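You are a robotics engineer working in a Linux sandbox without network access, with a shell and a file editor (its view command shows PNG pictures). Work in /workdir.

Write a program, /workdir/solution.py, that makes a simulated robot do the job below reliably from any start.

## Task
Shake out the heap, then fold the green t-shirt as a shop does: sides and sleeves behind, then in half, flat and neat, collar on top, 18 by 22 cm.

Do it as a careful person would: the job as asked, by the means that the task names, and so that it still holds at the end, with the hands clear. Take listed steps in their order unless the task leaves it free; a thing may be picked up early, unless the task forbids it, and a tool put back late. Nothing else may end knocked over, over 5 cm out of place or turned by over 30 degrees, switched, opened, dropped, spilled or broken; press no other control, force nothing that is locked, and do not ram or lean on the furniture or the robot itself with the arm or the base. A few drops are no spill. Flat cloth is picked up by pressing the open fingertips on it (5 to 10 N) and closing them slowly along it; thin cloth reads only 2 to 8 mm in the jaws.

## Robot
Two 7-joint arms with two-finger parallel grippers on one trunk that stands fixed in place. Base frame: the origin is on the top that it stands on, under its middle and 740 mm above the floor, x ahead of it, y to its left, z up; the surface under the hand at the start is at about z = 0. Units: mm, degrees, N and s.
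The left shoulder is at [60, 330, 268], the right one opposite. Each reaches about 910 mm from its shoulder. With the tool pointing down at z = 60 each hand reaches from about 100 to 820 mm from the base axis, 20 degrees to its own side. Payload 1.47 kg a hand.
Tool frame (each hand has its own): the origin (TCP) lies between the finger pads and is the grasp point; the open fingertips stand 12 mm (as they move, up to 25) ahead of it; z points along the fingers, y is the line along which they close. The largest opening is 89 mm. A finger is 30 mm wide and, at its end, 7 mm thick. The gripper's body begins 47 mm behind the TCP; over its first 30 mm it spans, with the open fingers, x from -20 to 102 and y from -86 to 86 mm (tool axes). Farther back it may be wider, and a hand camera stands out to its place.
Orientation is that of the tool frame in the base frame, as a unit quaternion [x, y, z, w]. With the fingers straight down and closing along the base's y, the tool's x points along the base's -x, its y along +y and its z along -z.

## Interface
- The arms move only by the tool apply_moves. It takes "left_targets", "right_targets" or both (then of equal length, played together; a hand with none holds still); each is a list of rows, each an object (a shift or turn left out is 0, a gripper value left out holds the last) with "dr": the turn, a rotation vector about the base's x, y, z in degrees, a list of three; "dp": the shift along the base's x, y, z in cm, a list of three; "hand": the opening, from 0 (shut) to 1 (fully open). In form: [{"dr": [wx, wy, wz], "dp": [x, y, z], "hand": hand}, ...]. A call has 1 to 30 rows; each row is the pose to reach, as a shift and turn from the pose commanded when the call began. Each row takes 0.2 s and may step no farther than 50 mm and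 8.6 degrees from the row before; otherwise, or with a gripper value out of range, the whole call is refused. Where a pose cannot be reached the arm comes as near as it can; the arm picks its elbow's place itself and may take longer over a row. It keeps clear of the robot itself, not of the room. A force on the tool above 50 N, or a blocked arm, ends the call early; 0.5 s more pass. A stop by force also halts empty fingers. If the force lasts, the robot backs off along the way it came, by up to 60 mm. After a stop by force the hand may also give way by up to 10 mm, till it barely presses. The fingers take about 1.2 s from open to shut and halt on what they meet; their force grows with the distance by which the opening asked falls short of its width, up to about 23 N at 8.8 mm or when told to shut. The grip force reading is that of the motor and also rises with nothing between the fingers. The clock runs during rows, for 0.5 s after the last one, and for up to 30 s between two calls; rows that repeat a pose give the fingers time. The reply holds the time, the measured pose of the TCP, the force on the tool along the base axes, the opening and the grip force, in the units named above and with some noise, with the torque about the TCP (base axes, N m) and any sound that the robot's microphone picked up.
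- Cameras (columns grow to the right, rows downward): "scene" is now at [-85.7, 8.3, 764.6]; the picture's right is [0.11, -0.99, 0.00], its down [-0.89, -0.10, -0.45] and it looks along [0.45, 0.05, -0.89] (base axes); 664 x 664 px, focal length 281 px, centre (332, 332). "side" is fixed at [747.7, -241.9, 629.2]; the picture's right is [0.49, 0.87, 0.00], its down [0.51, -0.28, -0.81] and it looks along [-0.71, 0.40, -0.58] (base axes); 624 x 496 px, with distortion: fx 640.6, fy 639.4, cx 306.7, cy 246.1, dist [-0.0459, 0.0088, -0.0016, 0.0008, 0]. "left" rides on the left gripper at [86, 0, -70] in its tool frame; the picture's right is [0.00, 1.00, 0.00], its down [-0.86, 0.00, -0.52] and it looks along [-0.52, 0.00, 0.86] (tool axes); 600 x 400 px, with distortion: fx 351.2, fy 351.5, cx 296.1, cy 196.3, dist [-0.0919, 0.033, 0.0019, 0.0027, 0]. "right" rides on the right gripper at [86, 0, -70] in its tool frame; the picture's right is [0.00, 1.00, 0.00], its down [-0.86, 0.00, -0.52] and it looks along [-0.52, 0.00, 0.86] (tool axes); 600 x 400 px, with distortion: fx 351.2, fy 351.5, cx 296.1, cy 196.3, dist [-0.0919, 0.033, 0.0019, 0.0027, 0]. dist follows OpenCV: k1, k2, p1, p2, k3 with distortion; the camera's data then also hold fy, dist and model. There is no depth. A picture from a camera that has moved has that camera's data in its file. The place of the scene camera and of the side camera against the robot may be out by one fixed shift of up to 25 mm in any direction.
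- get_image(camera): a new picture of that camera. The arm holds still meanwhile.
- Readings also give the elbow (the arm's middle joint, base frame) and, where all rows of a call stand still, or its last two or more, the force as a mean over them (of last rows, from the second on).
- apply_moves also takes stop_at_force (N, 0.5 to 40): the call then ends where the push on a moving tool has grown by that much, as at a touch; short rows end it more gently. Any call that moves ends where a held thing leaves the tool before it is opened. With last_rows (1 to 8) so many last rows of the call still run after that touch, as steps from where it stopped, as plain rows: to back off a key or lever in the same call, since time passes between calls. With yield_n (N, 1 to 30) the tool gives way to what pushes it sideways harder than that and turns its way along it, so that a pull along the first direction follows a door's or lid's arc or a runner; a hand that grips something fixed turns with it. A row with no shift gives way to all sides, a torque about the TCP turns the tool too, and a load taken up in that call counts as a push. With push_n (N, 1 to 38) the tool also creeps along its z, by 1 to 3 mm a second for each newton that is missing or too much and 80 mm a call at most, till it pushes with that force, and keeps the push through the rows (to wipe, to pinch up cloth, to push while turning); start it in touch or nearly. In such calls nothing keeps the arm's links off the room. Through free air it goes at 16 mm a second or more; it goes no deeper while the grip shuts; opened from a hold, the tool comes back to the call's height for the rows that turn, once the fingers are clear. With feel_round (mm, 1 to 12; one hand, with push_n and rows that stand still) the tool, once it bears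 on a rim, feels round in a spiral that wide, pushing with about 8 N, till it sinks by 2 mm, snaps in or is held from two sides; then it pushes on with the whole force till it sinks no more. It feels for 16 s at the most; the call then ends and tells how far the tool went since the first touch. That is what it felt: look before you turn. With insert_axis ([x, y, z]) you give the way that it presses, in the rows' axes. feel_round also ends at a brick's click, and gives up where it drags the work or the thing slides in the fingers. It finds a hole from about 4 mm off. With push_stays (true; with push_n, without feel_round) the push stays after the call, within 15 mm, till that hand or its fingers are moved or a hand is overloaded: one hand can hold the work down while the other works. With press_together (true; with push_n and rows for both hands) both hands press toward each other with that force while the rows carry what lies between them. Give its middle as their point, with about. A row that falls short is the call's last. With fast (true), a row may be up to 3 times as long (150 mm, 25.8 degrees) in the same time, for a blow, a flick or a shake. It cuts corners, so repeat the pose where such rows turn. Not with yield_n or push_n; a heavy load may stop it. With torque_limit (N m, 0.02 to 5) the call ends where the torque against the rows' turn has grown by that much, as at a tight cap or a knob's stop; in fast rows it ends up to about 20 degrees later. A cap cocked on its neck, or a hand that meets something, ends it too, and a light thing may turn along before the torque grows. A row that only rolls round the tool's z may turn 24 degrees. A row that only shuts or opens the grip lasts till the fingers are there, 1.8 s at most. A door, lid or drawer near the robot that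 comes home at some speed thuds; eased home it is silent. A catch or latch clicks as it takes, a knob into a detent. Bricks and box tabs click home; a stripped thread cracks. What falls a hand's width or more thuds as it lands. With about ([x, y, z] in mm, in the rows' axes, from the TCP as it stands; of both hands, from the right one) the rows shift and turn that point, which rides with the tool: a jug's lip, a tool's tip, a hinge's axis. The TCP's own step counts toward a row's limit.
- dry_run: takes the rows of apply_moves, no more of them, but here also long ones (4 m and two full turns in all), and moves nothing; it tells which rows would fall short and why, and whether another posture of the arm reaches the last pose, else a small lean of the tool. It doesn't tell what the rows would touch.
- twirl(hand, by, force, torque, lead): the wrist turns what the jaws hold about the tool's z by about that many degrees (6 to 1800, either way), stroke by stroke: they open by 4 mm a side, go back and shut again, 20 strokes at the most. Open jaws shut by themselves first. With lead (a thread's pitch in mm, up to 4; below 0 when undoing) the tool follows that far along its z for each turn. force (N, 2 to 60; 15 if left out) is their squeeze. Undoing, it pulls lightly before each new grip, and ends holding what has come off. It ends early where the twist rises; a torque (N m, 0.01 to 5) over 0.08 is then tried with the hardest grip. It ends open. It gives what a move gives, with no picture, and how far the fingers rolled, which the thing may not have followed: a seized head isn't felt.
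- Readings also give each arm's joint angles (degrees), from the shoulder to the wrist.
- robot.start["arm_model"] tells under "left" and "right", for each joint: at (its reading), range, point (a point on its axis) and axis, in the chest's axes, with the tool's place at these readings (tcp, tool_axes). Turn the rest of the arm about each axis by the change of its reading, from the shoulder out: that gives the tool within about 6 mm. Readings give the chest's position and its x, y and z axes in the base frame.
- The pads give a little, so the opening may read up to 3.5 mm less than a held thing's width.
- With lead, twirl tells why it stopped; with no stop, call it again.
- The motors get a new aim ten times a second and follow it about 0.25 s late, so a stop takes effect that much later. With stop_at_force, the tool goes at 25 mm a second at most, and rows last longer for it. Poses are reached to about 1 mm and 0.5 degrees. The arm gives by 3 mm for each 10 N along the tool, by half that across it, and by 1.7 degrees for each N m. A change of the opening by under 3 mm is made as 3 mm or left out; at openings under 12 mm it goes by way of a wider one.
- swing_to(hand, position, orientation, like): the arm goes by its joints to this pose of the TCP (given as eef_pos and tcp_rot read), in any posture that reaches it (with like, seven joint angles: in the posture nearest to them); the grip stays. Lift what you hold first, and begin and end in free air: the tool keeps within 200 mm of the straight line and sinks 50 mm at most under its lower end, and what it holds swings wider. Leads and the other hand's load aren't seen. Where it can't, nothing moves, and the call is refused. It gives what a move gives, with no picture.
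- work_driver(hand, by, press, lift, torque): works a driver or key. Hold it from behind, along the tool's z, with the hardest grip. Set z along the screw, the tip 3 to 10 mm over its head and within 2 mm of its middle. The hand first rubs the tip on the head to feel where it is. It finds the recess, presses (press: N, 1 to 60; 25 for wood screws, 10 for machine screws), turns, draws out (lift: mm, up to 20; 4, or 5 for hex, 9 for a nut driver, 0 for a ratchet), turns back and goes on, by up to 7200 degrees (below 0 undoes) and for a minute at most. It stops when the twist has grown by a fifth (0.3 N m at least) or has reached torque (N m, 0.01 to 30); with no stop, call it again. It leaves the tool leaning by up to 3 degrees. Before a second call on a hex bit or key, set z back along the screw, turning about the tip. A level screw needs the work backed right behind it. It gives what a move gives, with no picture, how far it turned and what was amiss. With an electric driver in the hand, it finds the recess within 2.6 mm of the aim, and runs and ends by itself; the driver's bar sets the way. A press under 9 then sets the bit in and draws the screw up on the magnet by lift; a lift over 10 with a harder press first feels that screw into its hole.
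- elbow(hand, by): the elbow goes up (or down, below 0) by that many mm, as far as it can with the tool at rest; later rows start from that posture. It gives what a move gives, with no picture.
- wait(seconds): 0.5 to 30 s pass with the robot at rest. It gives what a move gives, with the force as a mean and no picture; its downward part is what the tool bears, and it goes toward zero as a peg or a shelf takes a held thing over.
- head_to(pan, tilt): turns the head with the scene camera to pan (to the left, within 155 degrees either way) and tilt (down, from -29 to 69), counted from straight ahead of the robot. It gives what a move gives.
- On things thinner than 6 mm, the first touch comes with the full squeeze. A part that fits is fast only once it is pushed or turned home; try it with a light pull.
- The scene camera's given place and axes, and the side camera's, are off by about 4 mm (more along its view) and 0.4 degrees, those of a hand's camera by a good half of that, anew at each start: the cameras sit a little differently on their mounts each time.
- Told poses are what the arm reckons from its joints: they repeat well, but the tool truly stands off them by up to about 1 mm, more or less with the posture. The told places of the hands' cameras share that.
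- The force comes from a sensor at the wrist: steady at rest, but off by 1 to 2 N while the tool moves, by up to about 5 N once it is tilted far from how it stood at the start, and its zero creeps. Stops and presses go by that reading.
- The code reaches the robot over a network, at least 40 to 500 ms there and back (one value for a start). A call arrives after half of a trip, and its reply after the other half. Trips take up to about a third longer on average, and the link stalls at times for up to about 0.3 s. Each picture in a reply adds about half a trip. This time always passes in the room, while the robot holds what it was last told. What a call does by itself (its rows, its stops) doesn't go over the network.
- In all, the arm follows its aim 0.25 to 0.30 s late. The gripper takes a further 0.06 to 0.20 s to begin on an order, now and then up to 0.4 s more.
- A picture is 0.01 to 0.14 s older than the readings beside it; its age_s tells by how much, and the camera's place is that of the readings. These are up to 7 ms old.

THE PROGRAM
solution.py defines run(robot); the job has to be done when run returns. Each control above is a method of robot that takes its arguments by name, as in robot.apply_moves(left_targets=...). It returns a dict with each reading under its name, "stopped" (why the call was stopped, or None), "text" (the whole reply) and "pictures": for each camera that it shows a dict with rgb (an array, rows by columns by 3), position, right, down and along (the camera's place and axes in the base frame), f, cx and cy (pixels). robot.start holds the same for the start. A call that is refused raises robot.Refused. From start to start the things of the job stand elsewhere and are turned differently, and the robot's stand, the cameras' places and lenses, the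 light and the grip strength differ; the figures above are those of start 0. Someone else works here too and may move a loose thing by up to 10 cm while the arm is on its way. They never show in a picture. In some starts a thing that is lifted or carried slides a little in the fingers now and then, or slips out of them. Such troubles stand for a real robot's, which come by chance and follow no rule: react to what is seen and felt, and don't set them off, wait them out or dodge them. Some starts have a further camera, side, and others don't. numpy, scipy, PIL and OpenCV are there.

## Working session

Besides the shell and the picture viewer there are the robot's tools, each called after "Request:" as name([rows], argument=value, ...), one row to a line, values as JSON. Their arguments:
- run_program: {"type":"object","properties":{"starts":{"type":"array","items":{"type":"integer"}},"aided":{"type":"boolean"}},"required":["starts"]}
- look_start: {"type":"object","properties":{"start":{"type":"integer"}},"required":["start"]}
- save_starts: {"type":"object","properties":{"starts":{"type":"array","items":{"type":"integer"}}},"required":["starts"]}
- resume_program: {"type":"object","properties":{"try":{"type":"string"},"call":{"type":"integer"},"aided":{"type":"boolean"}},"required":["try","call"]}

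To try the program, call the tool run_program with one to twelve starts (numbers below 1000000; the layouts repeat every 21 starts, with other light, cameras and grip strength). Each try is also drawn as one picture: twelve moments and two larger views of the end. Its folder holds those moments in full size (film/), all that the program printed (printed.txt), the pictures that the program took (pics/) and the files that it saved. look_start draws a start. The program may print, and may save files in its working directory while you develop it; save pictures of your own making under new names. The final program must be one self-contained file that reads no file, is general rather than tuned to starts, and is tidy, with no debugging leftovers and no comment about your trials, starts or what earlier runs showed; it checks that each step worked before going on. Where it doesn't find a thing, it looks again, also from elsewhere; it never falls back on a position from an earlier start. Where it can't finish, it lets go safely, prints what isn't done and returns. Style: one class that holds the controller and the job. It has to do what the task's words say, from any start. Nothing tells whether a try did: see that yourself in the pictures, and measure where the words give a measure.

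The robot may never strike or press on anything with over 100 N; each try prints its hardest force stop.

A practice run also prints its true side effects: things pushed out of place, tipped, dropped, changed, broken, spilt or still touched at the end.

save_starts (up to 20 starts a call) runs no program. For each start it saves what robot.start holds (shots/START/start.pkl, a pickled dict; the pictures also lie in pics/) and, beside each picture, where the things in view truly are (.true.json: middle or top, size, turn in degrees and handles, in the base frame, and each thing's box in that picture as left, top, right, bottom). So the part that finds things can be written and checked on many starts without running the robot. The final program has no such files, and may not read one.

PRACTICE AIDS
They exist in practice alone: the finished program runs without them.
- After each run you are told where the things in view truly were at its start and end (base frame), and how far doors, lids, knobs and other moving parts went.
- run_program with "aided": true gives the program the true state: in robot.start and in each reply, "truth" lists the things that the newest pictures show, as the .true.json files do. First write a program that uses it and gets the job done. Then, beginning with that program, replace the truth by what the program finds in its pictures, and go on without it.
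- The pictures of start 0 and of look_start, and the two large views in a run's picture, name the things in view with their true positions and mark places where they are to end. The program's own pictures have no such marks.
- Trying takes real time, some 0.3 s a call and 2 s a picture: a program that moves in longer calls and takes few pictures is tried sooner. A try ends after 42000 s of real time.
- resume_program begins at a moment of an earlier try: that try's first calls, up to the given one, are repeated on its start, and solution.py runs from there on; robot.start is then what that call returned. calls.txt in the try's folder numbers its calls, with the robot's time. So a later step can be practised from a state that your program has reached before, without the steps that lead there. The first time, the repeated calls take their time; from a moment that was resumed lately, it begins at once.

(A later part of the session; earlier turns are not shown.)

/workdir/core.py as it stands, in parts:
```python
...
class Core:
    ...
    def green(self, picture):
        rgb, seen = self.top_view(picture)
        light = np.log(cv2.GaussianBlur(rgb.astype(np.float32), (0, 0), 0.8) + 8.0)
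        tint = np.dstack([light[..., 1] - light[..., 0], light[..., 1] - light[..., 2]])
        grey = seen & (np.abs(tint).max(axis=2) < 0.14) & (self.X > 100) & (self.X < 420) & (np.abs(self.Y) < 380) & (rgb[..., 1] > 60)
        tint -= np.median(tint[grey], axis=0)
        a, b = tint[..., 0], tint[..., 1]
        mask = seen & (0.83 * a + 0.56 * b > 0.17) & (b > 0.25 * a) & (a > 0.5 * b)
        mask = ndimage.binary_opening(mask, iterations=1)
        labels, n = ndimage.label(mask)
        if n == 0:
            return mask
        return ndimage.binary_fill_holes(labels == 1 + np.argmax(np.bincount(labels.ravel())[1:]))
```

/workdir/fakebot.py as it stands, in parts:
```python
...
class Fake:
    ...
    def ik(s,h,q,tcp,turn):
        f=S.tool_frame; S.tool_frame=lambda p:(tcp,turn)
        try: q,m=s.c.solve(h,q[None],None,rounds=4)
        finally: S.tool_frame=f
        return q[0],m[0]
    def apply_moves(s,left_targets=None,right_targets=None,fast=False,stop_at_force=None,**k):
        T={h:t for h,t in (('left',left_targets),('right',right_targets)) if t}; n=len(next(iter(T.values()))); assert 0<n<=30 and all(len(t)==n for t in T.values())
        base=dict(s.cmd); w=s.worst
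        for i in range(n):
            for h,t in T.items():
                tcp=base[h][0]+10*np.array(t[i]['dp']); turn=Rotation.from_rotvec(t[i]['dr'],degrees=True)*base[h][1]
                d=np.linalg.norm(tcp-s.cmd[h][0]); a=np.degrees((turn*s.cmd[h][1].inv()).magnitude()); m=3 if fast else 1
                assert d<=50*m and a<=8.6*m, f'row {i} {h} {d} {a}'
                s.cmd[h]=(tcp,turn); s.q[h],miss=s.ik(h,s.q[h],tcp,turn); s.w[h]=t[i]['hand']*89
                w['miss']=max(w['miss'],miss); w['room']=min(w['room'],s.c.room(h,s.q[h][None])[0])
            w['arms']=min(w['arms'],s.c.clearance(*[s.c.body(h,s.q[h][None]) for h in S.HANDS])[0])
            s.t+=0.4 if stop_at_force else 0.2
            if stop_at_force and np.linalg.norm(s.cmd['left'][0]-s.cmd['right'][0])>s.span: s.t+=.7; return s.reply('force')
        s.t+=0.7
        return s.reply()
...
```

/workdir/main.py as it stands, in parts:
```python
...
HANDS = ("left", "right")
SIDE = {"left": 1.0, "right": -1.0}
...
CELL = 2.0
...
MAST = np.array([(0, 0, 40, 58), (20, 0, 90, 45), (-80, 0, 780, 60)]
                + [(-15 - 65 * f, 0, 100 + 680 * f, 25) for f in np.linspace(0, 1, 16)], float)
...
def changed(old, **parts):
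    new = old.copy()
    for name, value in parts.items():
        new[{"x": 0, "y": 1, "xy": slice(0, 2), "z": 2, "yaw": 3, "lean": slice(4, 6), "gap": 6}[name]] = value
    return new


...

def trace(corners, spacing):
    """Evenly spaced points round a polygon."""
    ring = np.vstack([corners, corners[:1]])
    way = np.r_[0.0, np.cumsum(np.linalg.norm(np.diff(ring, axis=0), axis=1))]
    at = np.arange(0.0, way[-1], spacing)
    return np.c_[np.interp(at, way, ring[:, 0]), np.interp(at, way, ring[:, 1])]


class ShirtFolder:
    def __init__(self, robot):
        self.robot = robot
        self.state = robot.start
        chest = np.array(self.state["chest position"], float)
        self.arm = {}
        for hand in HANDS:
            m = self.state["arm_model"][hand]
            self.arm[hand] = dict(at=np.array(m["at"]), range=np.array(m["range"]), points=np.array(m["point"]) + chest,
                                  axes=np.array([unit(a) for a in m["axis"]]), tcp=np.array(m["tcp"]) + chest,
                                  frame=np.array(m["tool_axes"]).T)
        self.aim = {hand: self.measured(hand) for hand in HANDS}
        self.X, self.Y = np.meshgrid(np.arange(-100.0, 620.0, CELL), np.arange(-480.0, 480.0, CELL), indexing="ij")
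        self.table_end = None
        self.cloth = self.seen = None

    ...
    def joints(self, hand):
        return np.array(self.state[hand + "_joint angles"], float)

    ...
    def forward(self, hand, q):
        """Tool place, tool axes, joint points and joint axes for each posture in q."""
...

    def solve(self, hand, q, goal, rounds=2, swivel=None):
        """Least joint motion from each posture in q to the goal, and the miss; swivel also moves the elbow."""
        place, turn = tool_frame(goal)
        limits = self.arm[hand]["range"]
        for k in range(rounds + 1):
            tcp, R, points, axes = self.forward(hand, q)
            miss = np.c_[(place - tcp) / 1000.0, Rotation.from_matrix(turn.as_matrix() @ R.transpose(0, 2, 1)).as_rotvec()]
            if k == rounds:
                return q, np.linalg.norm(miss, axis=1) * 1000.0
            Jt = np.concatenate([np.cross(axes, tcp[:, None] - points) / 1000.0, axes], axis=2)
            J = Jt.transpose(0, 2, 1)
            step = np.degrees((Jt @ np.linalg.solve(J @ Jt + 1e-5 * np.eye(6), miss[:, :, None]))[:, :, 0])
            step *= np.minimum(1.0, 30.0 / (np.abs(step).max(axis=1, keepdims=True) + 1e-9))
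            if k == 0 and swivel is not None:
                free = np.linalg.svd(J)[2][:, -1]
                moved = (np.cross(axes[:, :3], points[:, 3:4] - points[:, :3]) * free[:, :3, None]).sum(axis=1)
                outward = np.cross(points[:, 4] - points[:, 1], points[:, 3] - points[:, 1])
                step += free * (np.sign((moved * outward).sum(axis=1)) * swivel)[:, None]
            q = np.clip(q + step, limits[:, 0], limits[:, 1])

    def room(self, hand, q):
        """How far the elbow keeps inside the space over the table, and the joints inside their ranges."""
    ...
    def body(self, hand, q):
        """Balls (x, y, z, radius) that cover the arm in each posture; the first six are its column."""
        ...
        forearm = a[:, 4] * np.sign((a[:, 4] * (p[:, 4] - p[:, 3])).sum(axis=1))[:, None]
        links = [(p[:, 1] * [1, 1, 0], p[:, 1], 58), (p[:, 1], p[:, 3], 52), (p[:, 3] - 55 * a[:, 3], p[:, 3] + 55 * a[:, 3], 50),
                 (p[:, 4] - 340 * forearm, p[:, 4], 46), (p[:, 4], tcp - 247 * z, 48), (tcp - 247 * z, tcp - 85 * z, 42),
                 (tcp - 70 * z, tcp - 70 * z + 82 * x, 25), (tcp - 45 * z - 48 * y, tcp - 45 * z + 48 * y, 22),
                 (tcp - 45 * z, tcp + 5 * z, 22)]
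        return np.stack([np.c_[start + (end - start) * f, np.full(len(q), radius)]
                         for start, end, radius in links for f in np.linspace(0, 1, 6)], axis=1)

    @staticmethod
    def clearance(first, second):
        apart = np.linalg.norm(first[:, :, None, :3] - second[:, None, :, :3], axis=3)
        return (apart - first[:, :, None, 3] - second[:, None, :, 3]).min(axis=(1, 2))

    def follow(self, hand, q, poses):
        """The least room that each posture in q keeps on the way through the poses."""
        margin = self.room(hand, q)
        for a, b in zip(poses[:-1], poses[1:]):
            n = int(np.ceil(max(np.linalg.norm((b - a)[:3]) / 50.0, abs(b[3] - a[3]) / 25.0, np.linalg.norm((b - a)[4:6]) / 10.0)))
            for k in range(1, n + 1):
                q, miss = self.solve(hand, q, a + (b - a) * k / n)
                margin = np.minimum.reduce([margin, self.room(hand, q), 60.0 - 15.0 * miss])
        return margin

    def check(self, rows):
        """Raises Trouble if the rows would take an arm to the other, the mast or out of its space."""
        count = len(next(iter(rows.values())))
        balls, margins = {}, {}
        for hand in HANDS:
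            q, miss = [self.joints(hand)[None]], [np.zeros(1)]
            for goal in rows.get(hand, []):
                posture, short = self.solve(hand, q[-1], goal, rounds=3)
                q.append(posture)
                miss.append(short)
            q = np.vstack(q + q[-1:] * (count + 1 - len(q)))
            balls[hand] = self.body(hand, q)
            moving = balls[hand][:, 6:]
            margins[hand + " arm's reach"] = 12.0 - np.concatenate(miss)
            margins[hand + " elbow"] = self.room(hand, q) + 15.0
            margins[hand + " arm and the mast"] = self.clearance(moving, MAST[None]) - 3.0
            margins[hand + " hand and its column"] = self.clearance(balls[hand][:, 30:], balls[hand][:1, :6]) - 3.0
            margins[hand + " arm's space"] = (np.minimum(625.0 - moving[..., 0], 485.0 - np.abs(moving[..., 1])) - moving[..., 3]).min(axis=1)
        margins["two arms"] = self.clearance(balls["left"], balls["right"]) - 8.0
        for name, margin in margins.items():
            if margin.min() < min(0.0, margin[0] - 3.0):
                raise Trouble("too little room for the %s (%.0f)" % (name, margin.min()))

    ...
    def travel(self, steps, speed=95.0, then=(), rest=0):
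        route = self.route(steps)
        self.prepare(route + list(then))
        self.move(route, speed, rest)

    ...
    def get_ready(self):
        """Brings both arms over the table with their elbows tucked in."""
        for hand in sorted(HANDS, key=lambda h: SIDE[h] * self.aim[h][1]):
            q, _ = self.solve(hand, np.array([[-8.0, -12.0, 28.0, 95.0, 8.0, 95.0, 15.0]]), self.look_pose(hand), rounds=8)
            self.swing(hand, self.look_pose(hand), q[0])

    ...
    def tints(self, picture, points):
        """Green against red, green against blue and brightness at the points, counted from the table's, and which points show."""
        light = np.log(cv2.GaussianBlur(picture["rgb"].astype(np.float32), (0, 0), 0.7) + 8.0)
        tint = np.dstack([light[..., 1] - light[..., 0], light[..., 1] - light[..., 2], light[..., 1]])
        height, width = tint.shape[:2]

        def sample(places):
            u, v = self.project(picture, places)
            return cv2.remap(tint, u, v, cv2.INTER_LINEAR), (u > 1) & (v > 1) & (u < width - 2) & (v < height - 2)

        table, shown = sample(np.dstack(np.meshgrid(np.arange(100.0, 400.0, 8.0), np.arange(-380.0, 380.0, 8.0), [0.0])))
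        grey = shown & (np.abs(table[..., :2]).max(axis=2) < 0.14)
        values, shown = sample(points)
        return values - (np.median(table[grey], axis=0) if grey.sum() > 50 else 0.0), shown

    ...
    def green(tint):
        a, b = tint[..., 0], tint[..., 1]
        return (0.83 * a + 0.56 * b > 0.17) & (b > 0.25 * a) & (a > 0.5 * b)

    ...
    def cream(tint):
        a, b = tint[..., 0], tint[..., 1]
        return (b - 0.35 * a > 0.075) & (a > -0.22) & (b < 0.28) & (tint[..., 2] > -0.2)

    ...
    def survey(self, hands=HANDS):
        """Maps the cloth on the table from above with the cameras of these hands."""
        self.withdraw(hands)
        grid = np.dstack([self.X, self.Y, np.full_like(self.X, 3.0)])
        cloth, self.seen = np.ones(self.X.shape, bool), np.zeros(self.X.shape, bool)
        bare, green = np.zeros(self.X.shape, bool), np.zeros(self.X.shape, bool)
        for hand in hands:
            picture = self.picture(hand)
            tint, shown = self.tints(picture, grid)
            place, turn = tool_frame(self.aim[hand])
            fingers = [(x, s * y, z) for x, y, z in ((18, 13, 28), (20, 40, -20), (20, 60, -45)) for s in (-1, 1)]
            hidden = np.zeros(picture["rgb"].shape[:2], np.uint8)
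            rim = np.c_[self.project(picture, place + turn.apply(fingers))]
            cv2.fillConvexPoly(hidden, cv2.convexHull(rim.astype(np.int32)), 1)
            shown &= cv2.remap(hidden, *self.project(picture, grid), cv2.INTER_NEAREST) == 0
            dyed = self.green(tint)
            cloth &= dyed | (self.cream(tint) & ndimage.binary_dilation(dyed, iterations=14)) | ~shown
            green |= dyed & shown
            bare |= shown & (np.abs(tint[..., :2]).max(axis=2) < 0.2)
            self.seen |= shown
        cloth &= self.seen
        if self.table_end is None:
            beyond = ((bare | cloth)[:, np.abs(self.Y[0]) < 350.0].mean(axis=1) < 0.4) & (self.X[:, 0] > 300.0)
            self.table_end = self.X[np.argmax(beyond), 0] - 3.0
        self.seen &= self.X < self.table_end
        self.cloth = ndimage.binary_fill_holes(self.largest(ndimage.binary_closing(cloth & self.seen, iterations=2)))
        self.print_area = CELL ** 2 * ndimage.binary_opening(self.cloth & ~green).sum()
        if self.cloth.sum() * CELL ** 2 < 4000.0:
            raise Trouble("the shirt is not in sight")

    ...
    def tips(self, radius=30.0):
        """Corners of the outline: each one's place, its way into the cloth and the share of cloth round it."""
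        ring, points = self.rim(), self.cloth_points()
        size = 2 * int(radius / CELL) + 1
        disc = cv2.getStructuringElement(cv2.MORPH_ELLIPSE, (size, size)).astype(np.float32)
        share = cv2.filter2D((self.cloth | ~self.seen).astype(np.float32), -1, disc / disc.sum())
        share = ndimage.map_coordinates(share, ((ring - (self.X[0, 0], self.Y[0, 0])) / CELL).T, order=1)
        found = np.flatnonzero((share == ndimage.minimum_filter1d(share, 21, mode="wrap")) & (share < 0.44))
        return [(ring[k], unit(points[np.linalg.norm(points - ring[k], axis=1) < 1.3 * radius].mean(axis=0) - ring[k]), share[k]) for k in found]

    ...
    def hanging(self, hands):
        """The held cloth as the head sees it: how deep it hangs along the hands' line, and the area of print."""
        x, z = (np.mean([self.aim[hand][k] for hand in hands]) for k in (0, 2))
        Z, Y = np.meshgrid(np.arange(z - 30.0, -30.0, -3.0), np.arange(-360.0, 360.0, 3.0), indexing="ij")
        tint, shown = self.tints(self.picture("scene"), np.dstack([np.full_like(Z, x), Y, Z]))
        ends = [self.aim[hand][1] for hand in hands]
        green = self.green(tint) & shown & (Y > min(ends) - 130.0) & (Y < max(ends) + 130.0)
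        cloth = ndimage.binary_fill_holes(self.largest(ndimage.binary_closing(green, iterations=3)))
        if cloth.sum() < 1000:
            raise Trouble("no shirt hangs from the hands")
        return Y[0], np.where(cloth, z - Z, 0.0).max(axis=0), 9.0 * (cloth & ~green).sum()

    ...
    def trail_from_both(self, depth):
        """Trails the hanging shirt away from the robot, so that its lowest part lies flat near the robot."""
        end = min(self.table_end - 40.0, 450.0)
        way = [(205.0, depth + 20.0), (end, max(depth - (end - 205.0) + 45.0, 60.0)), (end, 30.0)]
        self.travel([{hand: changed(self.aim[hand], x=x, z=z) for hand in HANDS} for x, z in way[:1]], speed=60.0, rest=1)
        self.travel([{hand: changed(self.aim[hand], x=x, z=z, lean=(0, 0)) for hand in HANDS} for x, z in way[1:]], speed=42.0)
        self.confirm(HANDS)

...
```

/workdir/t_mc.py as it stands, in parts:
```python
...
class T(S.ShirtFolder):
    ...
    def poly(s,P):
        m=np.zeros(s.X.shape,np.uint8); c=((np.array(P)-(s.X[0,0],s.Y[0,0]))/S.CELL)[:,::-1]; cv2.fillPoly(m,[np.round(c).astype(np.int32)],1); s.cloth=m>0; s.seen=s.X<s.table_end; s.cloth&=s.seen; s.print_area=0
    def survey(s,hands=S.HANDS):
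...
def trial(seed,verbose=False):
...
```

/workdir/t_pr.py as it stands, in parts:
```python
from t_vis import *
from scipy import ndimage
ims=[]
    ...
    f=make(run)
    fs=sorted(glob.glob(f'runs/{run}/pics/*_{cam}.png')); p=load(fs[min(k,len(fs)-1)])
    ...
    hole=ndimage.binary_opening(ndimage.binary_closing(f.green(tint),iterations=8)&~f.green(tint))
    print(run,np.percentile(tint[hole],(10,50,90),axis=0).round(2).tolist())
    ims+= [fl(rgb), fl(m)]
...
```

View /workdir/v/a.png

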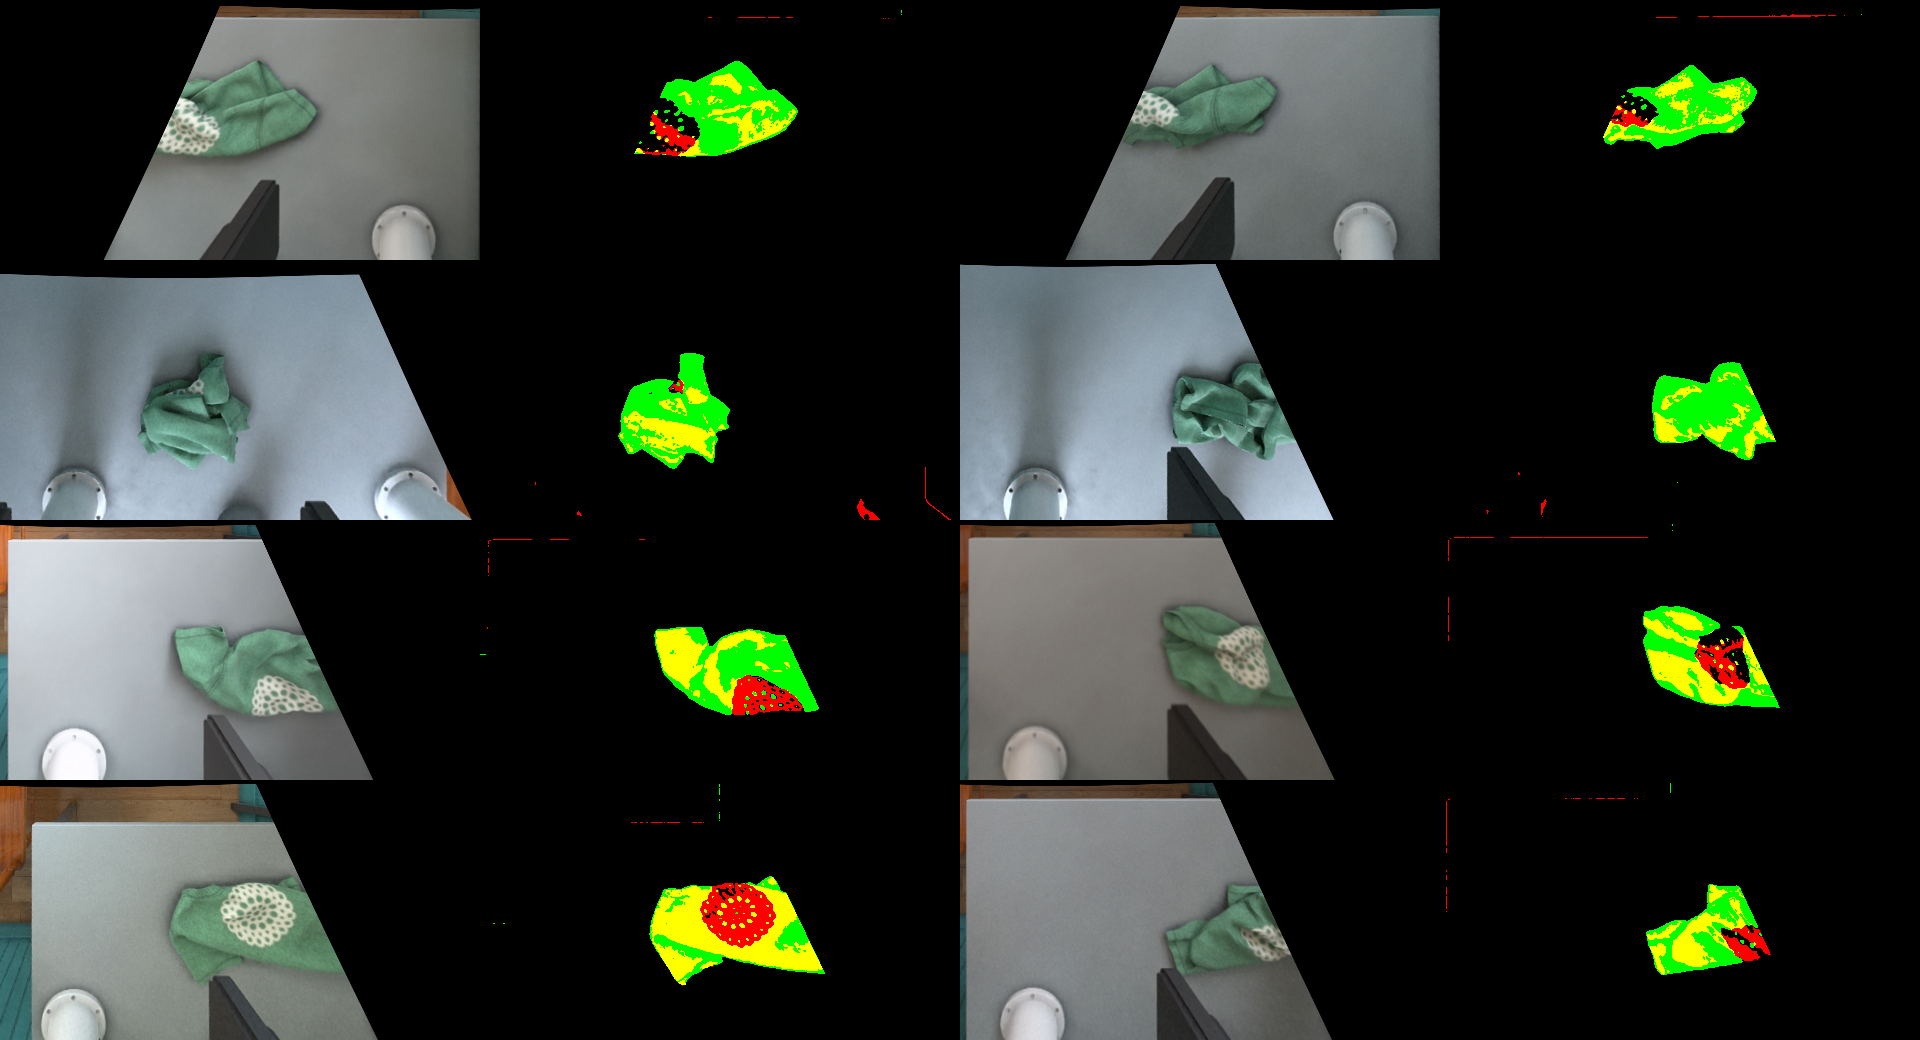

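```bash
cd /workdir && python3 - <<'EOF'
s=open('main.py').read()
a=s.index('    @staticmethod\n    def cream'); b=s.index('    @staticmethod\n    def largest')
s=s[:a]+'''    @staticmethod
    def printed(tint, green):
        """Where the chest print lies: a pale patch with green dots."""
        greenness = np.ascontiguousarray(tint[..., 0])
        dots = cv2.morphologyEx(greenness, cv2.MORPH_TOPHAT, disc(4)) > 0.1
        dots &= (ndimage.uniform_filter(green.astype(float), 9) < 0.6) & (np.abs(ndimage.uniform_filter(tint[..., 1], 9) - 0.1) < 0.12)
        patch = cv2.morphologyEx(dots.astype(np.uint8), cv2.MORPH_CLOSE, disc(8))
        return cv2.dilate(cv2.morphologyEx(patch, cv2.MORPH_OPEN, disc(4)), disc(3)) > 0

'''+s[b:]
s=s.replace('''def trace(corners''','''def disc(radius):
    return cv2.getStructuringElement(cv2.MORPH_ELLIPSE, (2 * radius + 1, 2 * radius + 1))


def trace(corners''')
s=s.replace('''        """Green against red, green against blue and brightness at the points, counted from the table's, and which points show."""''','''        """Green against red and against blue at the points, counted from the table's grey, and which points show."""''')
s=s.replace('''tint = np.dstack([light[..., 1] - light[..., 0], light[..., 1] - light[..., 2], light[..., 1]])''','''tint = np.dstack([light[..., 1] - light[..., 0], light[..., 1] - light[..., 2]])''')
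s=s.replace('table[..., :2]','table').replace('tint[..., :2]','tint')
s=s.replace('''        bare, green = np.zeros(self.X.shape, bool), np.zeros(self.X.shape, bool)
''','''        bare, self.print = np.zeros(self.X.shape, bool), np.zeros(self.X.shape, bool)
''')
s=s.replace('''            dyed = self.green(tint)
            cloth &= dyed | (self.cream(tint) & ndimage.binary_dilation(dyed, iterations=14)) | ~shown
            green |= dyed & shown
''','''            green = self.green(tint)
            printed = self.printed(tint, green) & shown
            cloth &= green | printed | ~shown
            self.print |= printed
''')
s=s.replace('''        self.print_area = CELL ** 2 * ndimage.binary_opening(self.cloth & ~green).sum()''','''        self.print &= self.cloth''')
s=s.replace('self.print_area','CELL ** 2 * self.print.sum()')
s=s.replace('''        size = 2 * int(radius / CELL) + 1
        disc = cv2.getStructuringElement(cv2.MORPH_ELLIPSE, (size, size)).astype(np.float32)
        share = cv2.filter2D((self.cloth | ~self.seen).astype(np.float32), -1, disc / disc.sum())
''','''        around = disc(int(radius / CELL)).astype(np.float32)
        share = cv2.filter2D((self.cloth | ~self.seen).astype(np.float32), -1, around / around.sum())
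        share[cv2.dilate(self.print.astype(np.uint8), disc(10)) > 0] = 1.0
''')
s=s.replace("self.cloth = self.seen = None","self.cloth = self.print = self.seen = None")
open('main.py','w').write(s)
s=open('t_pr.py').read()
s=s.replace("f.cream(tint)","f.printed(tint,f.green(tint))").replace("    print(run","    #print(run")
open('t_pr.py','w').write(s)
s=open('t_mc.py').read()
s=s.replace("s.print_area=0","s.print=s.cloth&False")
open('t_mc.py','w').write(s)
EOF
cat main.py dev.py > solution.py; python3 t_pr.py
```

```text
(no output)
```

View /workdir/v/a.png

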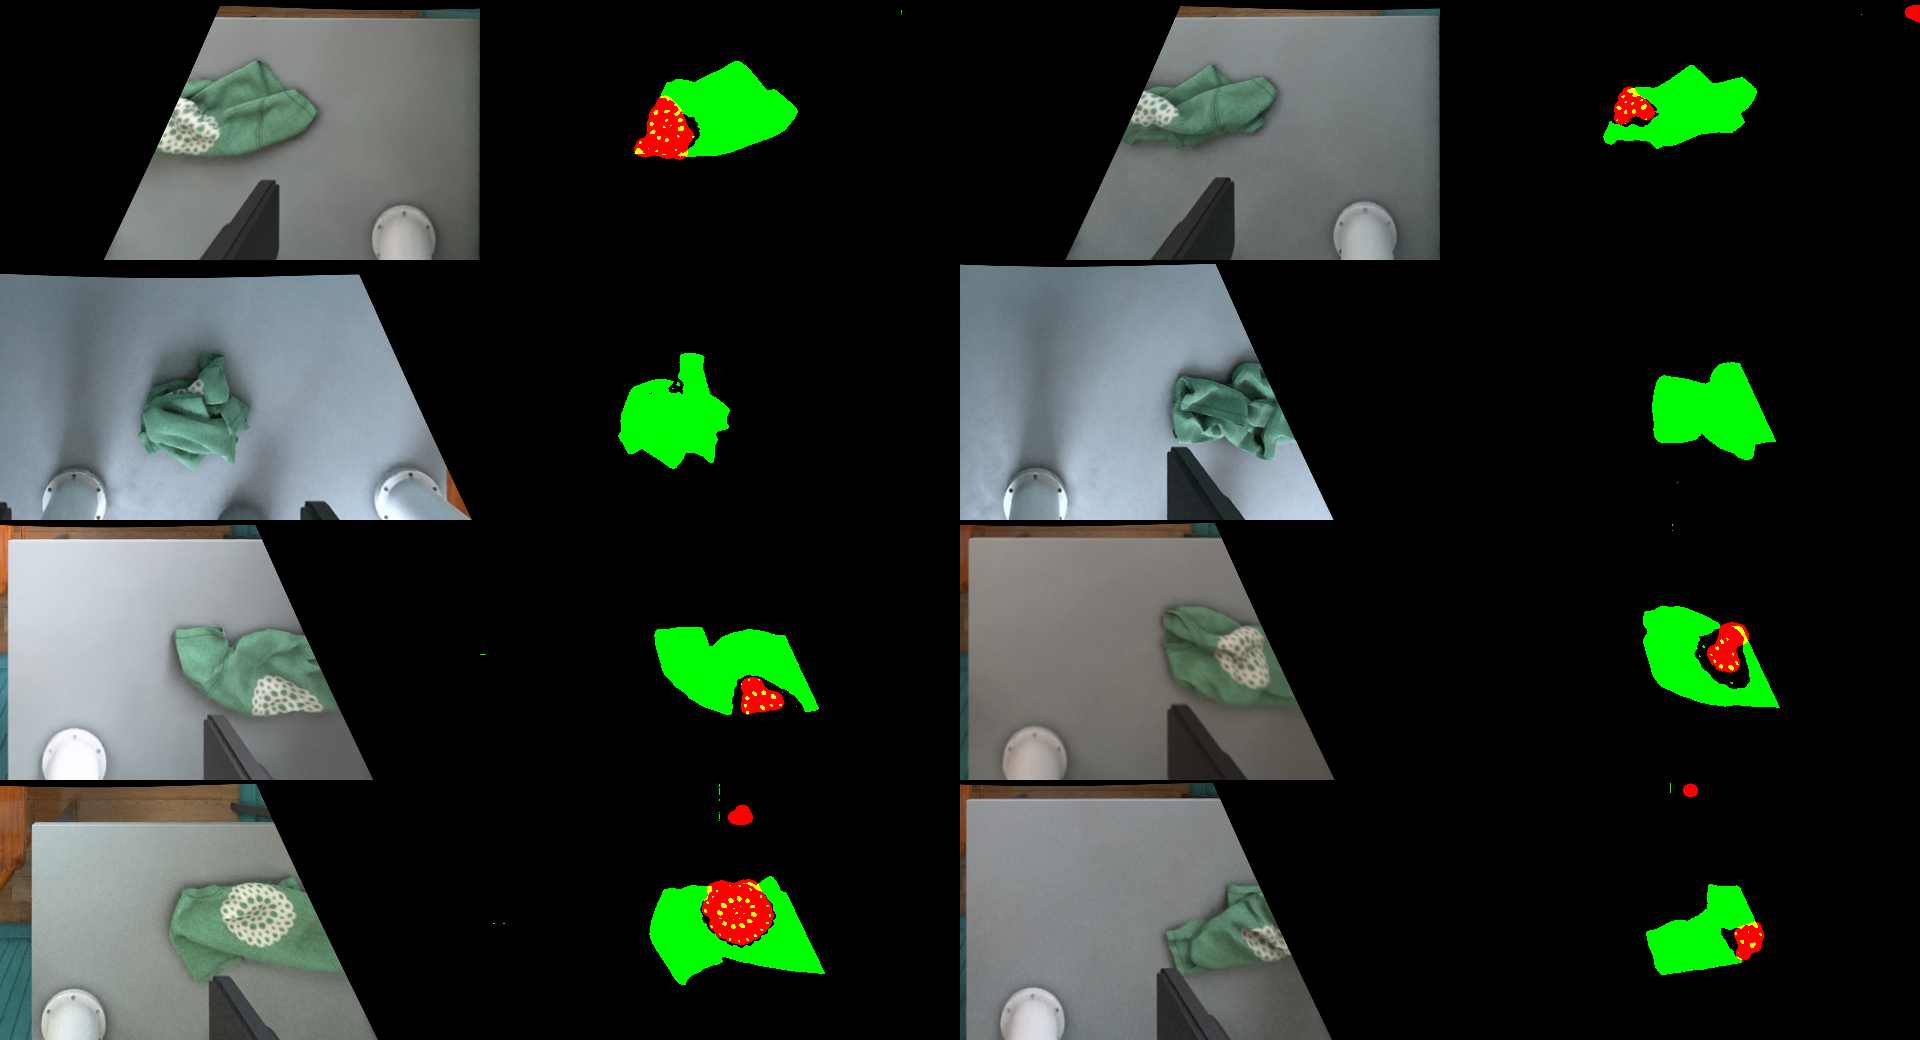

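```bash
cd /workdir && python3 - <<'EOF'
s=open('main.py').read()
s=s.replace('''        patch = cv2.morphologyEx(dots.astype(np.uint8), cv2.MORPH_CLOSE, disc(8))
        return cv2.dilate(cv2.morphologyEx(patch, cv2.MORPH_OPEN, disc(4)), disc(3)) > 0
''','''        core = cv2.morphologyEx(cv2.morphologyEx(dots.astype(np.uint8), cv2.MORPH_CLOSE, disc(8)), cv2.MORPH_OPEN, disc(4))
        return (cv2.morphologyEx(core | green, cv2.MORPH_CLOSE, disc(14)) & cv2.dilate(core, disc(14)) & (core | ~green)) > 0
''')
s=s.replace('''                margin = np.minimum.reduce([margin, self.room(hand, q), 60.0 - 15.0 * miss])
''','''                margin = np.minimum.reduce([margin, self.room(hand, q), 60.0 - 15.0 * miss,
                                            self.clearance(self.body(hand, q)[:, 6:30], MAST[None]) - 8.0])
''')
s=s.replace("q, miss = self.solve(hand, q, a + (b - a) * k / n)","q, miss = self.solve(hand, q, a + (b - a) * k / n, rounds=3)")
s=s.replace('''        self.travel([{hand: changed(self.aim[hand], x=x, z=z, lean=(0, 0)) for hand in HANDS} for x, z in way[1:]], speed=42.0)''',
'''        self.travel([{hand: changed(self.aim[hand], x=x, z=z, yaw=0.0, lean=(0.0, 8.0 * SIDE[hand])) for hand in HANDS} for x, z in way[1:]], speed=42.0)''')
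open('main.py','w').write(s)
EOF
cat main.py dev.py > solution.py; (python3 t_mc.py 0 30 > /tmp/a.txt & python3 t_mc.py 30 60 > /tmp/b.txt; wait); cat /tmp/a.txt /tmp/b.txt | grep -v ' ok$'; grep -c ' ok$' /tmp/a.txt /tmp/b.txt; python3 t_mc.py 2 3 v
```

```text
5 500.0 t 121 calls 56 {'miss': 0, 'room': -12, 'arms': 85} too little room for the right arm's reach (-6) ['open_up', 'stretch', 'stretch', 'travel', 'move'] {'left': [450, 151, 30, 0, 0, 8, 0], 'right': [231, -23, 1, 71, 0, 0, 0]}
9 455.0 t 22 calls 11 {'miss': 0, 'room': 28, 'arms': 200} too little room for the right arm's reach (-2) ['open_up', 'trail_from_one', 'trail_from_one', 'travel', 'move'] {'left': [450, 310, 330, 0, 0, 0, 0], 'right': [263, -54, 1, -10, 0, 0, 0]}
13 505.0 t 66 calls 30 {'miss': 0, 'room': 14, 'arms': 116} too little room for the two arms (-1) ['open_up', 'take_tail', 'pinch', 'travel', 'move'] {'left': [450, 149, 30, 0, 0, 8, 0], 'right': [430, -170, 430, 0, 0, 0, 0]}
14 435.0 t 59 calls 26 {'miss': 0, 'room': 17, 'arms': 91} too little room for the two arms (-5) ['open_up', 'take_tail', 'pinch', 'travel', 'move'] {'left': [395, 193, 30, 0, 0, 8, 0], 'right': [430, -170, 430, 0, 0, 0, 0]}
15 505.0 t 36 calls 17 {'miss': 0, 'room': 6, 'arms': 96} too little room for the left arm's reach (-4) ['open_up', 'stretch', 'stretch', 'travel', 'move'] {'left': [269, 50, 1, -12, 0, 0, 0], 'right': [320, -230, 66, 0, 0, 0, 0]}
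20 505.0 t 40 calls 19 {'miss': 0, 'room': 16, 'arms': 108} too little room for the left arm's reach (-3) ['open_up', 'stretch', 'stretch', 'travel', 'move'] {'left': [284, 62, 1, 31, 0, 0, 0], 'right': [320, -230, 60, 0, 0, 0, 0]}
22 505.0 t 38 calls 17 {'miss': 0, 'room': 6, 'arms': 100} too little room for the right arm's reach (-3) ['open_up', 'stretch', 'stretch', 'travel', 'move'] {'left': [320, 230, 60, 0, 0, 0, 0], 'right': [294, -62, 1, -7, 0, 0, 0]}
23 435.0 t 118 calls 49 {'miss': 0, 'room': 8, 'arms': 36} too little room for the two arms (-7) ['open_up', 'take_tail', 'pinch', 'travel', 'move'] {'left': [395, 203, 30, 0, 0, 8, 0], 'right': [430, -170, 430, 0, 0, 0, 0]}
27 435.0 t 55 calls 25 {'miss': 0, 'room': 18, 'arms': 81} too little room for the two arms (-16) ['open_up', 'take_tail', 'pinch', 'travel', 'move'] {'left': [395, 163, 30, 0, 0, 8, 0], 'right': [430, -170, 430, 0, 0, 0, 0]}
37 435.0 t 92 calls 38 {'miss': 0, 'room': 6, 'arms': 76} too little room for the two arms (-5) ['open_up', 'take_tail', 'pinch', 'travel', 'move'] {'left': [430, 170, 430, 0, 0, 0, 0], 'right': [395, -222, 30, 0, 0, -8, 0]}
38 435.0 t 64 calls 30 {'miss': 0, 'room': 19, 'arms': 87} too little room for the left arm's reach (-10) ['open_up', 'stretch', 'stretch', 'travel', 'move'] {'left': [232, 35, 1, -81, 0, 0, 0], 'right': [395, -172, 30, 0, 0, -8, 0]}
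40 500.0 t 117 calls 52 {'miss': 0, 'room': 8, 'arms': 73} too little room for the left arm's reach (-44) ['open_up', 'stretch', 'stretch', 'travel', 'move'] {'left': [450, 163, 30, 0, 0, 8, 0], 'right': [215, -49, 1, 73, 0, 0, 0]}
41 500.0 t 93 calls 41 {'miss': 0, 'room': 7, 'arms': 43} too little room for the two arms (-25) ['open_up', 'take_tail', 'pinch', 'travel', 'move'] {'left': [450, 155, 30, 0, 0, 8, 0], 'right': [430, -170, 430, 0, 0, 0, 0]}
46 500.0 t 152 calls 67 {'miss': 0, 'room': 8, 'arms': 20} too little room for the right arm's reach (-105) ['lay_out', 'lay_out', 'travel', 'move'] {'left': [485, 192, 50, -176, 0, 8, 46], 'right': [205, 192, 50, 0, 10, 0, 46]}
56 455.0 t 69 calls 31 {'miss': 0, 'room': -10, 'arms': 79} too little room for the left arm's reach (-38) ['open_up', 'stretch', 'stretch', 'travel', 'move'] {'left': [218, 12, 1, -97, 0, 0, 0], 'right': [415, -155, 30, 0, 0, -8, 0]}
57 435.0 t 87 calls 37 {'miss': 0, 'room': 5, 'arms': 24} too little room for the two arms (-5) ['open_up', 'take_tail', 'pinch', 'travel', 'move'] {'left': [395, 194, 30, 0, 0, 8, 0], 'right': [430, -170, 430, 0, 0, 0, 0]}
58 500.0 t 40 calls 19 {'miss': 0, 'room': 19, 'arms': 78} too little room for the left arm's reach (-12) ['open_up', 'stretch', 'stretch', 'travel', 'move'] {'left': [307, 100, 1, 44, 0, 0, 0], 'right': [320, -230, 105, 0, 5, 1, 0]}
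/tmp/a.txt:21
/tmp/b.txt:22
2 505.0 t 145 calls 62 {'miss': 0, 'room': 4, 'arms': 23} ok
flat [333. 187.] [ 1.    -0.018] 1.3 3.0 0.0
one side [274. 188.] [ 1.   -0.02] 2.6 15.0 edge -90
strip [349.21 -23.01] [[ 1.   -0.02]
 [-0.02 -1.  ]] [182.67 420.24]
folded [351.  79.] [[ 1.   -0.03]
 [-0.03 -1.  ]] [181.99 216.53] 0.0
```

```bash
cd /workdir && cat > t_dbg.py <<'EOF'
from t_mc import *
np.set_printoptions(linewidth=200,suppress=True,precision=0)
old=T.check
def check(s,rows):
    try: old(s,rows)
    except S.Trouble as e:
        print(e)
        for h in rows:
            if h not in str(e) and 'two' not in str(e): continue
            q=s.joints(h)[None]; print(h,'q0',q[0])
            for p in rows[h][::2]:
                q,m=s.solve(h,q,p,rounds=4); print('  ',p,q[0],m,s.room(h,q),s.forward(h,q)[2][0,3])
        raise
T.check=check
print(Fake(0).c.arm['left']['range'].T)
for k in sys.argv[1:]: trial(int(k))
EOF
python3 t_dbg.py 9 15 40 46 56
```

```text
[[-175. -116. -175.   -3. -175.  -95. -175.]
 [ 175.  118.  175.  181.  175.  178.  175.]]
9 455.0 t 22 calls 11 {'miss': 0, 'room': 28, 'arms': 200} too little room for the right arm's reach (-2) ['open_up', 'trail_from_one', 'trail_from_one', 'travel', 'move', 'check'] {'left': [450, 310, 330, 0, 0, 0, 0], 'right': [263, -54, 1, -10, 0, 0, 0]}
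15 505.0 t 36 calls 17 {'miss': 0, 'room': 6, 'arms': 96} too little room for the left arm's reach (-4) ['open_up', 'stretch', 'stretch', 'travel', 'move', 'check'] {'left': [269, 50, 1, -12, 0, 0, 0], 'right': [320, -230, 66, 0, 0, 0, 0]}
40 500.0 t 117 calls 52 {'miss': 0, 'room': 8, 'arms': 73} too little room for the left arm's reach (-44) ['open_up', 'stretch', 'stretch', 'travel', 'move', 'check'] {'left': [450, 163, 30, 0, 0, 8, 0], 'right': [215, -49, 1, 73, 0, 0, 0]}
46 500.0 t 152 calls 67 {'miss': 0, 'room': 8, 'arms': 20} too little room for the right arm's reach (-105) ['lay_out', 'lay_out', 'travel', 'move', 'check'] {'left': [485, 192, 50, -176, 0, 8, 46], 'right': [205, 192, 50, 0, 10, 0, 46]}
56 455.0 t 69 calls 31 {'miss': 0, 'room': -10, 'arms': 79} too little room for the left arm's reach (-38) ['open_up', 'stretch', 'stretch', 'travel', 'move', 'check'] {'left': [218, 12, 1, -97, 0, 0, 0], 'right': [415, -155, 30, 0, 0, -8, 0]}
```

```bash
cd /workdir && sed -i 's/^old=T.check/import functools; print=functools.partial(print,file=sys.stderr)\nold=T.check/' t_dbg.py && python3 t_dbg.py 9 15 40 46 56 2>&1 | cut -c1-170
```

```text
[[-175. -116. -175.   -3. -175.  -95. -175.]
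 [ 175.  118.  175.  181.  175.  178.  175.]]
too little room for the right arm's reach (-2)
right q0 [-17.   6.  68. 155. -14.  23.  74.]
   [272. -41.  76. -10.   0.   0.   0.] [ -3. -16.  59. 149.  21.  41.  48.] [1.] [81.] [   9. -282.  557.]
   [288. -11. 223.  -8.  -1.  -6.   0.] [ -0. -30.  46. 134.  27.  66.  40.] [0.] [29.] [ -54. -292.  541.]
   [305.  21. 370.  -5.  -2. -18.   0.] [  1. -30.  36. 116.  30.  78.  36.] [0.] [41.] [ -48. -302.  544.]
   [322.  54. 517.  -2.  -4. -29.   0.] [  1. -21.  32.  91.  33.  86.  38.] [0.] [48.] [  -2. -303.  558.]
too little room for the left arm's reach (-4)
left q0 [ -7.   6.  58. 154. -14.  24.  51.]
   [269.  50.  70. -12.   0.   0.   0.] [ -9. -20.  64. 151.  28.  42.  21.] [2.] [62.] [-12. 271. 551.]
   [313.  73. 210. -12.   0.   0.   0.] [ -6. -31.  45. 136.  23.  69.  13.] [0.] [34.] [-55. 280. 538.]
   [356.  97. 350. -12.   0.   0.   0.] [-11. -25.  37. 111.  15.  89.  11.] [0.] [68.] [-21. 282. 550.]
   [400. 121. 490. -12.   0.   0.   0.] [-14.  -5.  42.  72.   4. 112.  17.] [0.] [50.] [ 81. 299. 563.]
too little room for the left arm's reach (-44)
left q0 [-96. -19. 118. 139.  42.  37. -12.]
   [450. 163.  70.   0.   0.   8.   0.] [-84. -10. 104. 139.  27.  39.  -1.] [0.] [87.] [104. 263. 555.]
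   [433. 154. 210.   0.   0.   5.   0.] [-35. -31.  52. 130.  35.  69.  -3.] [121.] [66.] [-17. 226. 536.]
   [417. 144. 350.   0.   0.   3.   0.] [-40. -28.  50. 108.  24.  91.   6.] [0.] [70.] [  5. 230. 543.]
   [400. 134. 490.   0.   0.   0.   0.] [-47. -14.  61.  74.  13. 113.  18.] [0.] [85.] [ 62. 266. 558.]
too little room for the right arm's reach (-105)
right q0 [ 29.  38.  48. 106. -22.  52.  86.]
   [219. 128.  90.   9.  11.   0.  23.] [ 12.  26.  59. 118. -15.  53.  69.] [0.] [128.] [ 201. -255.  519.]
   [248.  20. 172.  27.   9.   0.   0.] [ -9. -20.  62. 129.  28.  68.  10.] [36.] [64.] [ -10. -272.  551.]
   [280. -66. 258.  45.   3.   0.   0.] [ -2. -34.  40. 130.  23.  80. -17.] [0.] [23.] [ -67. -293.  535.]
too little room for the left arm's reach (-38)
left q0 [-45. -12. 113. 152.  26.  26. -52.]
   [218.  12.  70. -97.   0.   0.   0.] [ -4. -22.  69. 149.  32.  43. -57.] [5.] [40.] [-30. 275. 546.]
   [279.  46. 210. -84.   0.   0.   0.] [ -2. -33.  46. 136.  25.  70. -54.] [0.] [16.] [-69. 288. 533.]
   [339.  81. 350. -72.   0.   0.   0.] [-11. -27.  39. 112.  17.  90. -47.] [0.] [68.] [-30. 279. 547.]
   [400. 115. 490. -60.   0.   0.   0.] [-19.  -5.  46.  72.   4. 112. -31.] [0.] [52.] [ 83. 298. 563.]
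9 455.0 t 22 calls 11 {'miss': 0, 'room': 28, 'arms': 200} too little room for the right arm's reach (-2) ['open_up', 'trail_from_one', 'trail_from_one', 'travel', 'move'
15 505.0 t 36 calls 17 {'miss': 0, 'room': 6, 'arms': 96} too little room for the left arm's reach (-4) ['open_up', 'stretch', 'stretch', 'travel', 'move', 'check'] {'lef
40 500.0 t 117 calls 52 {'miss': 0, 'room': 8, 'arms': 73} too little room for the left arm's reach (-44) ['open_up', 'stretch', 'stretch', 'travel', 'move', 'check'] {'l
46 500.0 t 152 calls 67 {'miss': 0, 'room': 8, 'arms': 20} too little room for the right arm's reach (-105) ['lay_out', 'lay_out', 'travel', 'move', 'check'] {'left': [48
56 455.0 t 69 calls 31 {'miss': 0, 'room': -10, 'arms': 79} too little room for the left arm's reach (-38) ['open_up', 'stretch', 'stretch', 'travel', 'move', 'check'] {'
```

```bash
cd /workdir && python3 - <<'EOF'
s=open('main.py').read()
s=s.replace('''    def solve(self, hand, q, goal, rounds=2, swivel=None):''','''    def solve(self, hand, q, goal, swivel=None):''')
s=s.replace('''        for k in range(rounds + 1):
            tcp, R''','''        for k in range(9):
            tcp, R''')
s=s.replace('''            if k == rounds:
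                return q''','''            if k == 8 or (k and np.abs(miss).max() < 1e-3):
                return q''')
s=s.replace("30.0 / (np.abs(step)","15.0 / (np.abs(step)")
s=s.replace(", rounds=3)",")").replace(", rounds=8)",")")
s=s.replace('''                posture, short = self.solve(hand, q[-1], goal)
''','''                posture, short = self.solve(hand, self.solve(hand, q[-1], (last + goal) / 2.0)[0], goal)
''')
s=s.replace('''            for goal in rows.get(hand, []):
''','''            for last, goal in zip([self.aim[hand]] + rows.get(hand, []), rows.get(hand, [])):
''')
open('main.py','w').write(s)
s=open('fakebot.py').read()
s=s.replace(",rounds=4)",")")
s=s.replace("s.cmd[h]=(tcp,turn); s.q[h],miss","s.q[h],_=s.ik(h,s.q[h],(tcp+s.cmd[h][0])/2,Rotation.concatenate([turn,s.cmd[h][1]]).mean()); s.cmd[h]=(tcp,turn); s.q[h],miss")
open('fakebot.py','w').write(s)
EOF
sed -i 's/,rounds=4)/)/' t_dbg.py
cat main.py dev.py > solution.py; time (python3 t_mc.py 0 30 > /tmp/a.txt & python3 t_mc.py 30 60 > /tmp/b.txt; wait); cat /tmp/a.txt /tmp/b.txt | grep -v ' ok$'; grep -c ' ok$' /tmp/a.txt /tmp/b.txt
```

```text
14 435.0 t 57 calls 25 {'miss': 2, 'room': 26, 'arms': 91} too little room for the two arms (-4) ['open_up', 'take_tail', 'pinch', 'travel', 'move'] {'left': [395, 193, 30, 0, 0, 8, 0], 'right': [430, -170, 430, 0, 0, 0, 0]}
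19 500.0 t 89 calls 38 {'miss': 1, 'room': 12, 'arms': 33} too little room for the two arms (-18) ['open_up', 'take_tail', 'pinch', 'travel', 'move'] {'left': [450, 184, 30, 0, 0, 8, 0], 'right': [430, -170, 430, 0, 0, 0, 0]}
27 435.0 t 55 calls 25 {'miss': 2, 'room': 26, 'arms': 82} too little room for the two arms (-16) ['open_up', 'take_tail', 'pinch', 'travel', 'move'] {'left': [395, 163, 30, 0, 0, 8, 0], 'right': [430, -170, 430, 0, 0, 0, 0]}
37 435.0 t 88 calls 36 {'miss': 2, 'room': 8, 'arms': 76} too little room for the two arms (-3) ['open_up', 'take_tail', 'pinch', 'travel', 'move'] {'left': [430, 170, 430, 0, 0, 0, 0], 'right': [395, -222, 30, 0, 0, -8, 0]}
41 500.0 t 87 calls 38 {'miss': 2, 'room': 9, 'arms': 43} too little room for the two arms (-6) ['open_up', 'take_tail', 'pinch', 'travel', 'move'] {'left': [450, 155, 30, 0, 0, 8, 0], 'right': [430, -170, 430, 0, 0, 0, 0]}
/tmp/a.txt:27
/tmp/b.txt:28
real	1m58.313s
user	3m50.001s
sys	0m0.523s
```

```bash
cd /workdir && sed -i 's/yaw=0.0, lean=(0.0, 8.0 \* SIDE\[hand\]))/yaw=0.0, lean=(20.0, 12.0 * SIDE[hand]))/' main.py && cat main.py dev.py > solution.py; time (python3 t_mc.py 10 42 > /tmp/a.txt & python3 t_mc.py 60 92 > /tmp/b.txt; wait); cat /tmp/a.txt /tmp/b.txt | grep -v ' ok$'; grep -c ' ok$' /tmp/a.txt /tmp/b.txt
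```

```text
19 500.0 t 97 calls 42 {'miss': 2, 'room': 9, 'arms': 37} too little room for the two arms (-50) ['open_up', 'take_tail', 'pinch', 'travel', 'move'] {'left': [450, 184, 30, 0, 20, 12, 0], 'right': [430, -170, 430, 0, 0, 0, 0]}
31 500.0 t 90 calls 39 {'miss': 2, 'room': 9, 'arms': 53} too little room for the two arms (-17) ['open_up', 'take_tail', 'pinch', 'travel', 'move'] {'left': [430, 170, 430, 0, 0, 0, 0], 'right': [450, -194, 30, 0, 20, -12, 0]}
66 505.0 t 109 calls 49 {'miss': 1, 'room': 4, 'arms': 79} too little room for the left elbow (-62) ['open_up', 'trail_from_both', 'trail_from_both', 'travel', 'move'] {'left': [205, 184, 371, -60, 25, -10, 0], 'right': [205, -184, 371, 0, 25, 10, 0]}
/tmp/a.txt:30
/tmp/b.txt:31
real	1m43.182s
user	3m24.419s
sys	0m0.373s
```

```bash
cd /workdir && python3 t_dbg.py 19 31 66 2>&1 | cut -c1-170
```

```text
[[-175. -116. -175.   -3. -175.  -95. -175.]
 [ 175.  118.  175.  181.  175.  178.  175.]]
too little room for the two arms (-50)
right q0 [  2. -10.  19.  90.   3. 100.  20.]
   [ 406. -122.  385.   13.    0.    0.    6.] [  5. -14.  21. 100.   5.  92.  13.] [0.] [37.] [  37. -313.  564.]
   [357. -27. 295.  40.   0.   0.  19.] [ 13. -13.  29. 113.   6.  78.  -0.] [0.] [45.] [  36. -310.  564.]
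   [308.  68. 205.  67.   0.   0.  32.] [ 21.  -0.  37. 117.   0.  63.  -9.] [0.] [83.] [  87. -286.  561.]
   [256. 115. 105.  81.   0.   0.  38.] [ 27.  13.  41. 121. -12.  49.  -6.] [0.] [121.] [ 139. -251.  544.]
too little room for the two arms (-17)
left q0 [  1. -10.  19.  90.   3. 100.  20.]
   [406. 127. 385. -13.   0.   0.   6.] [  4. -14.  22. 100.   5.  93.  13.] [0.] [37.] [ 35. 312. 564.]
   [359.  40. 295. -38.   0.   0.  19.] [ 12. -14.  28. 115.   7.  78.   0.] [0.] [43.] [ 29. 311. 563.]
   [312. -47. 205. -64.   0.   0.  32.] [ 19.  -4.  37. 120.   3.  63.  -9.] [0.] [73.] [ 72. 293. 563.]
   [263. -90. 105. -76.   0.   0.  38.] [ 24.   9.  41. 126.  -8.  48.  -6.] [0.] [113.] [124. 264. 551.]
too little room for the left elbow (-62)
left q0 [-27. -40.  40. 112.  17. 126. -54.]
   [230. 184. 349. -54.  24.  -8.   0.] [-31. -39.  42. 115.  19. 121. -50.] [0.] [60.] [-55. 220. 520.]
   [278. 184. 305. -42.  23.  -4.   0.] [-39. -36.  47. 118.  22. 111. -41.] [0.] [51.] [-27. 211. 527.]
   [328. 184. 261. -30.  22.   1.   0.] [-47. -30.  55. 120.  25. 101. -31.] [0.] [54.] [ 11. 214. 538.]
   [376. 184. 217. -18.  21.   5.   0.] [-58. -20.  67. 120.  25.  91. -19.] [0.] [77.] [ 59. 237. 551.]
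   [426. 184. 173.  -6.  20.  10.   0.] [-90. -16.  97. 117.  27.  83. -10.] [0.] [83.] [112. 243. 548.]
   [450. 184. 121.   0.  20.  12.   0.] [-106.  -25.  110.  117.   37.   80.  -13.] [0.] [68.] [146. 207. 525.]
   [450. 184.  60.   0.  20.  12.   0.] [-111.  -32.  117.  119.   43.   74.  -18.] [0.] [84.] [167. 184. 504.]
19 500.0 t 97 calls 42 {'miss': 2, 'room': 9, 'arms': 37} too little room for the two arms (-50) ['open_up', 'take_tail', 'pinch', 'travel', 'move', 'check'] {'left': [45
31 500.0 t 90 calls 39 {'miss': 2, 'room': 9, 'arms': 53} too little room for the two arms (-17) ['open_up', 'take_tail', 'pinch', 'travel', 'move', 'check'] {'left': [43
66 505.0 t 109 calls 49 {'miss': 1, 'room': 4, 'arms': 79} too little room for the left elbow (-62) ['open_up', 'trail_from_both', 'trail_from_both', 'travel', 'move', 'c
```

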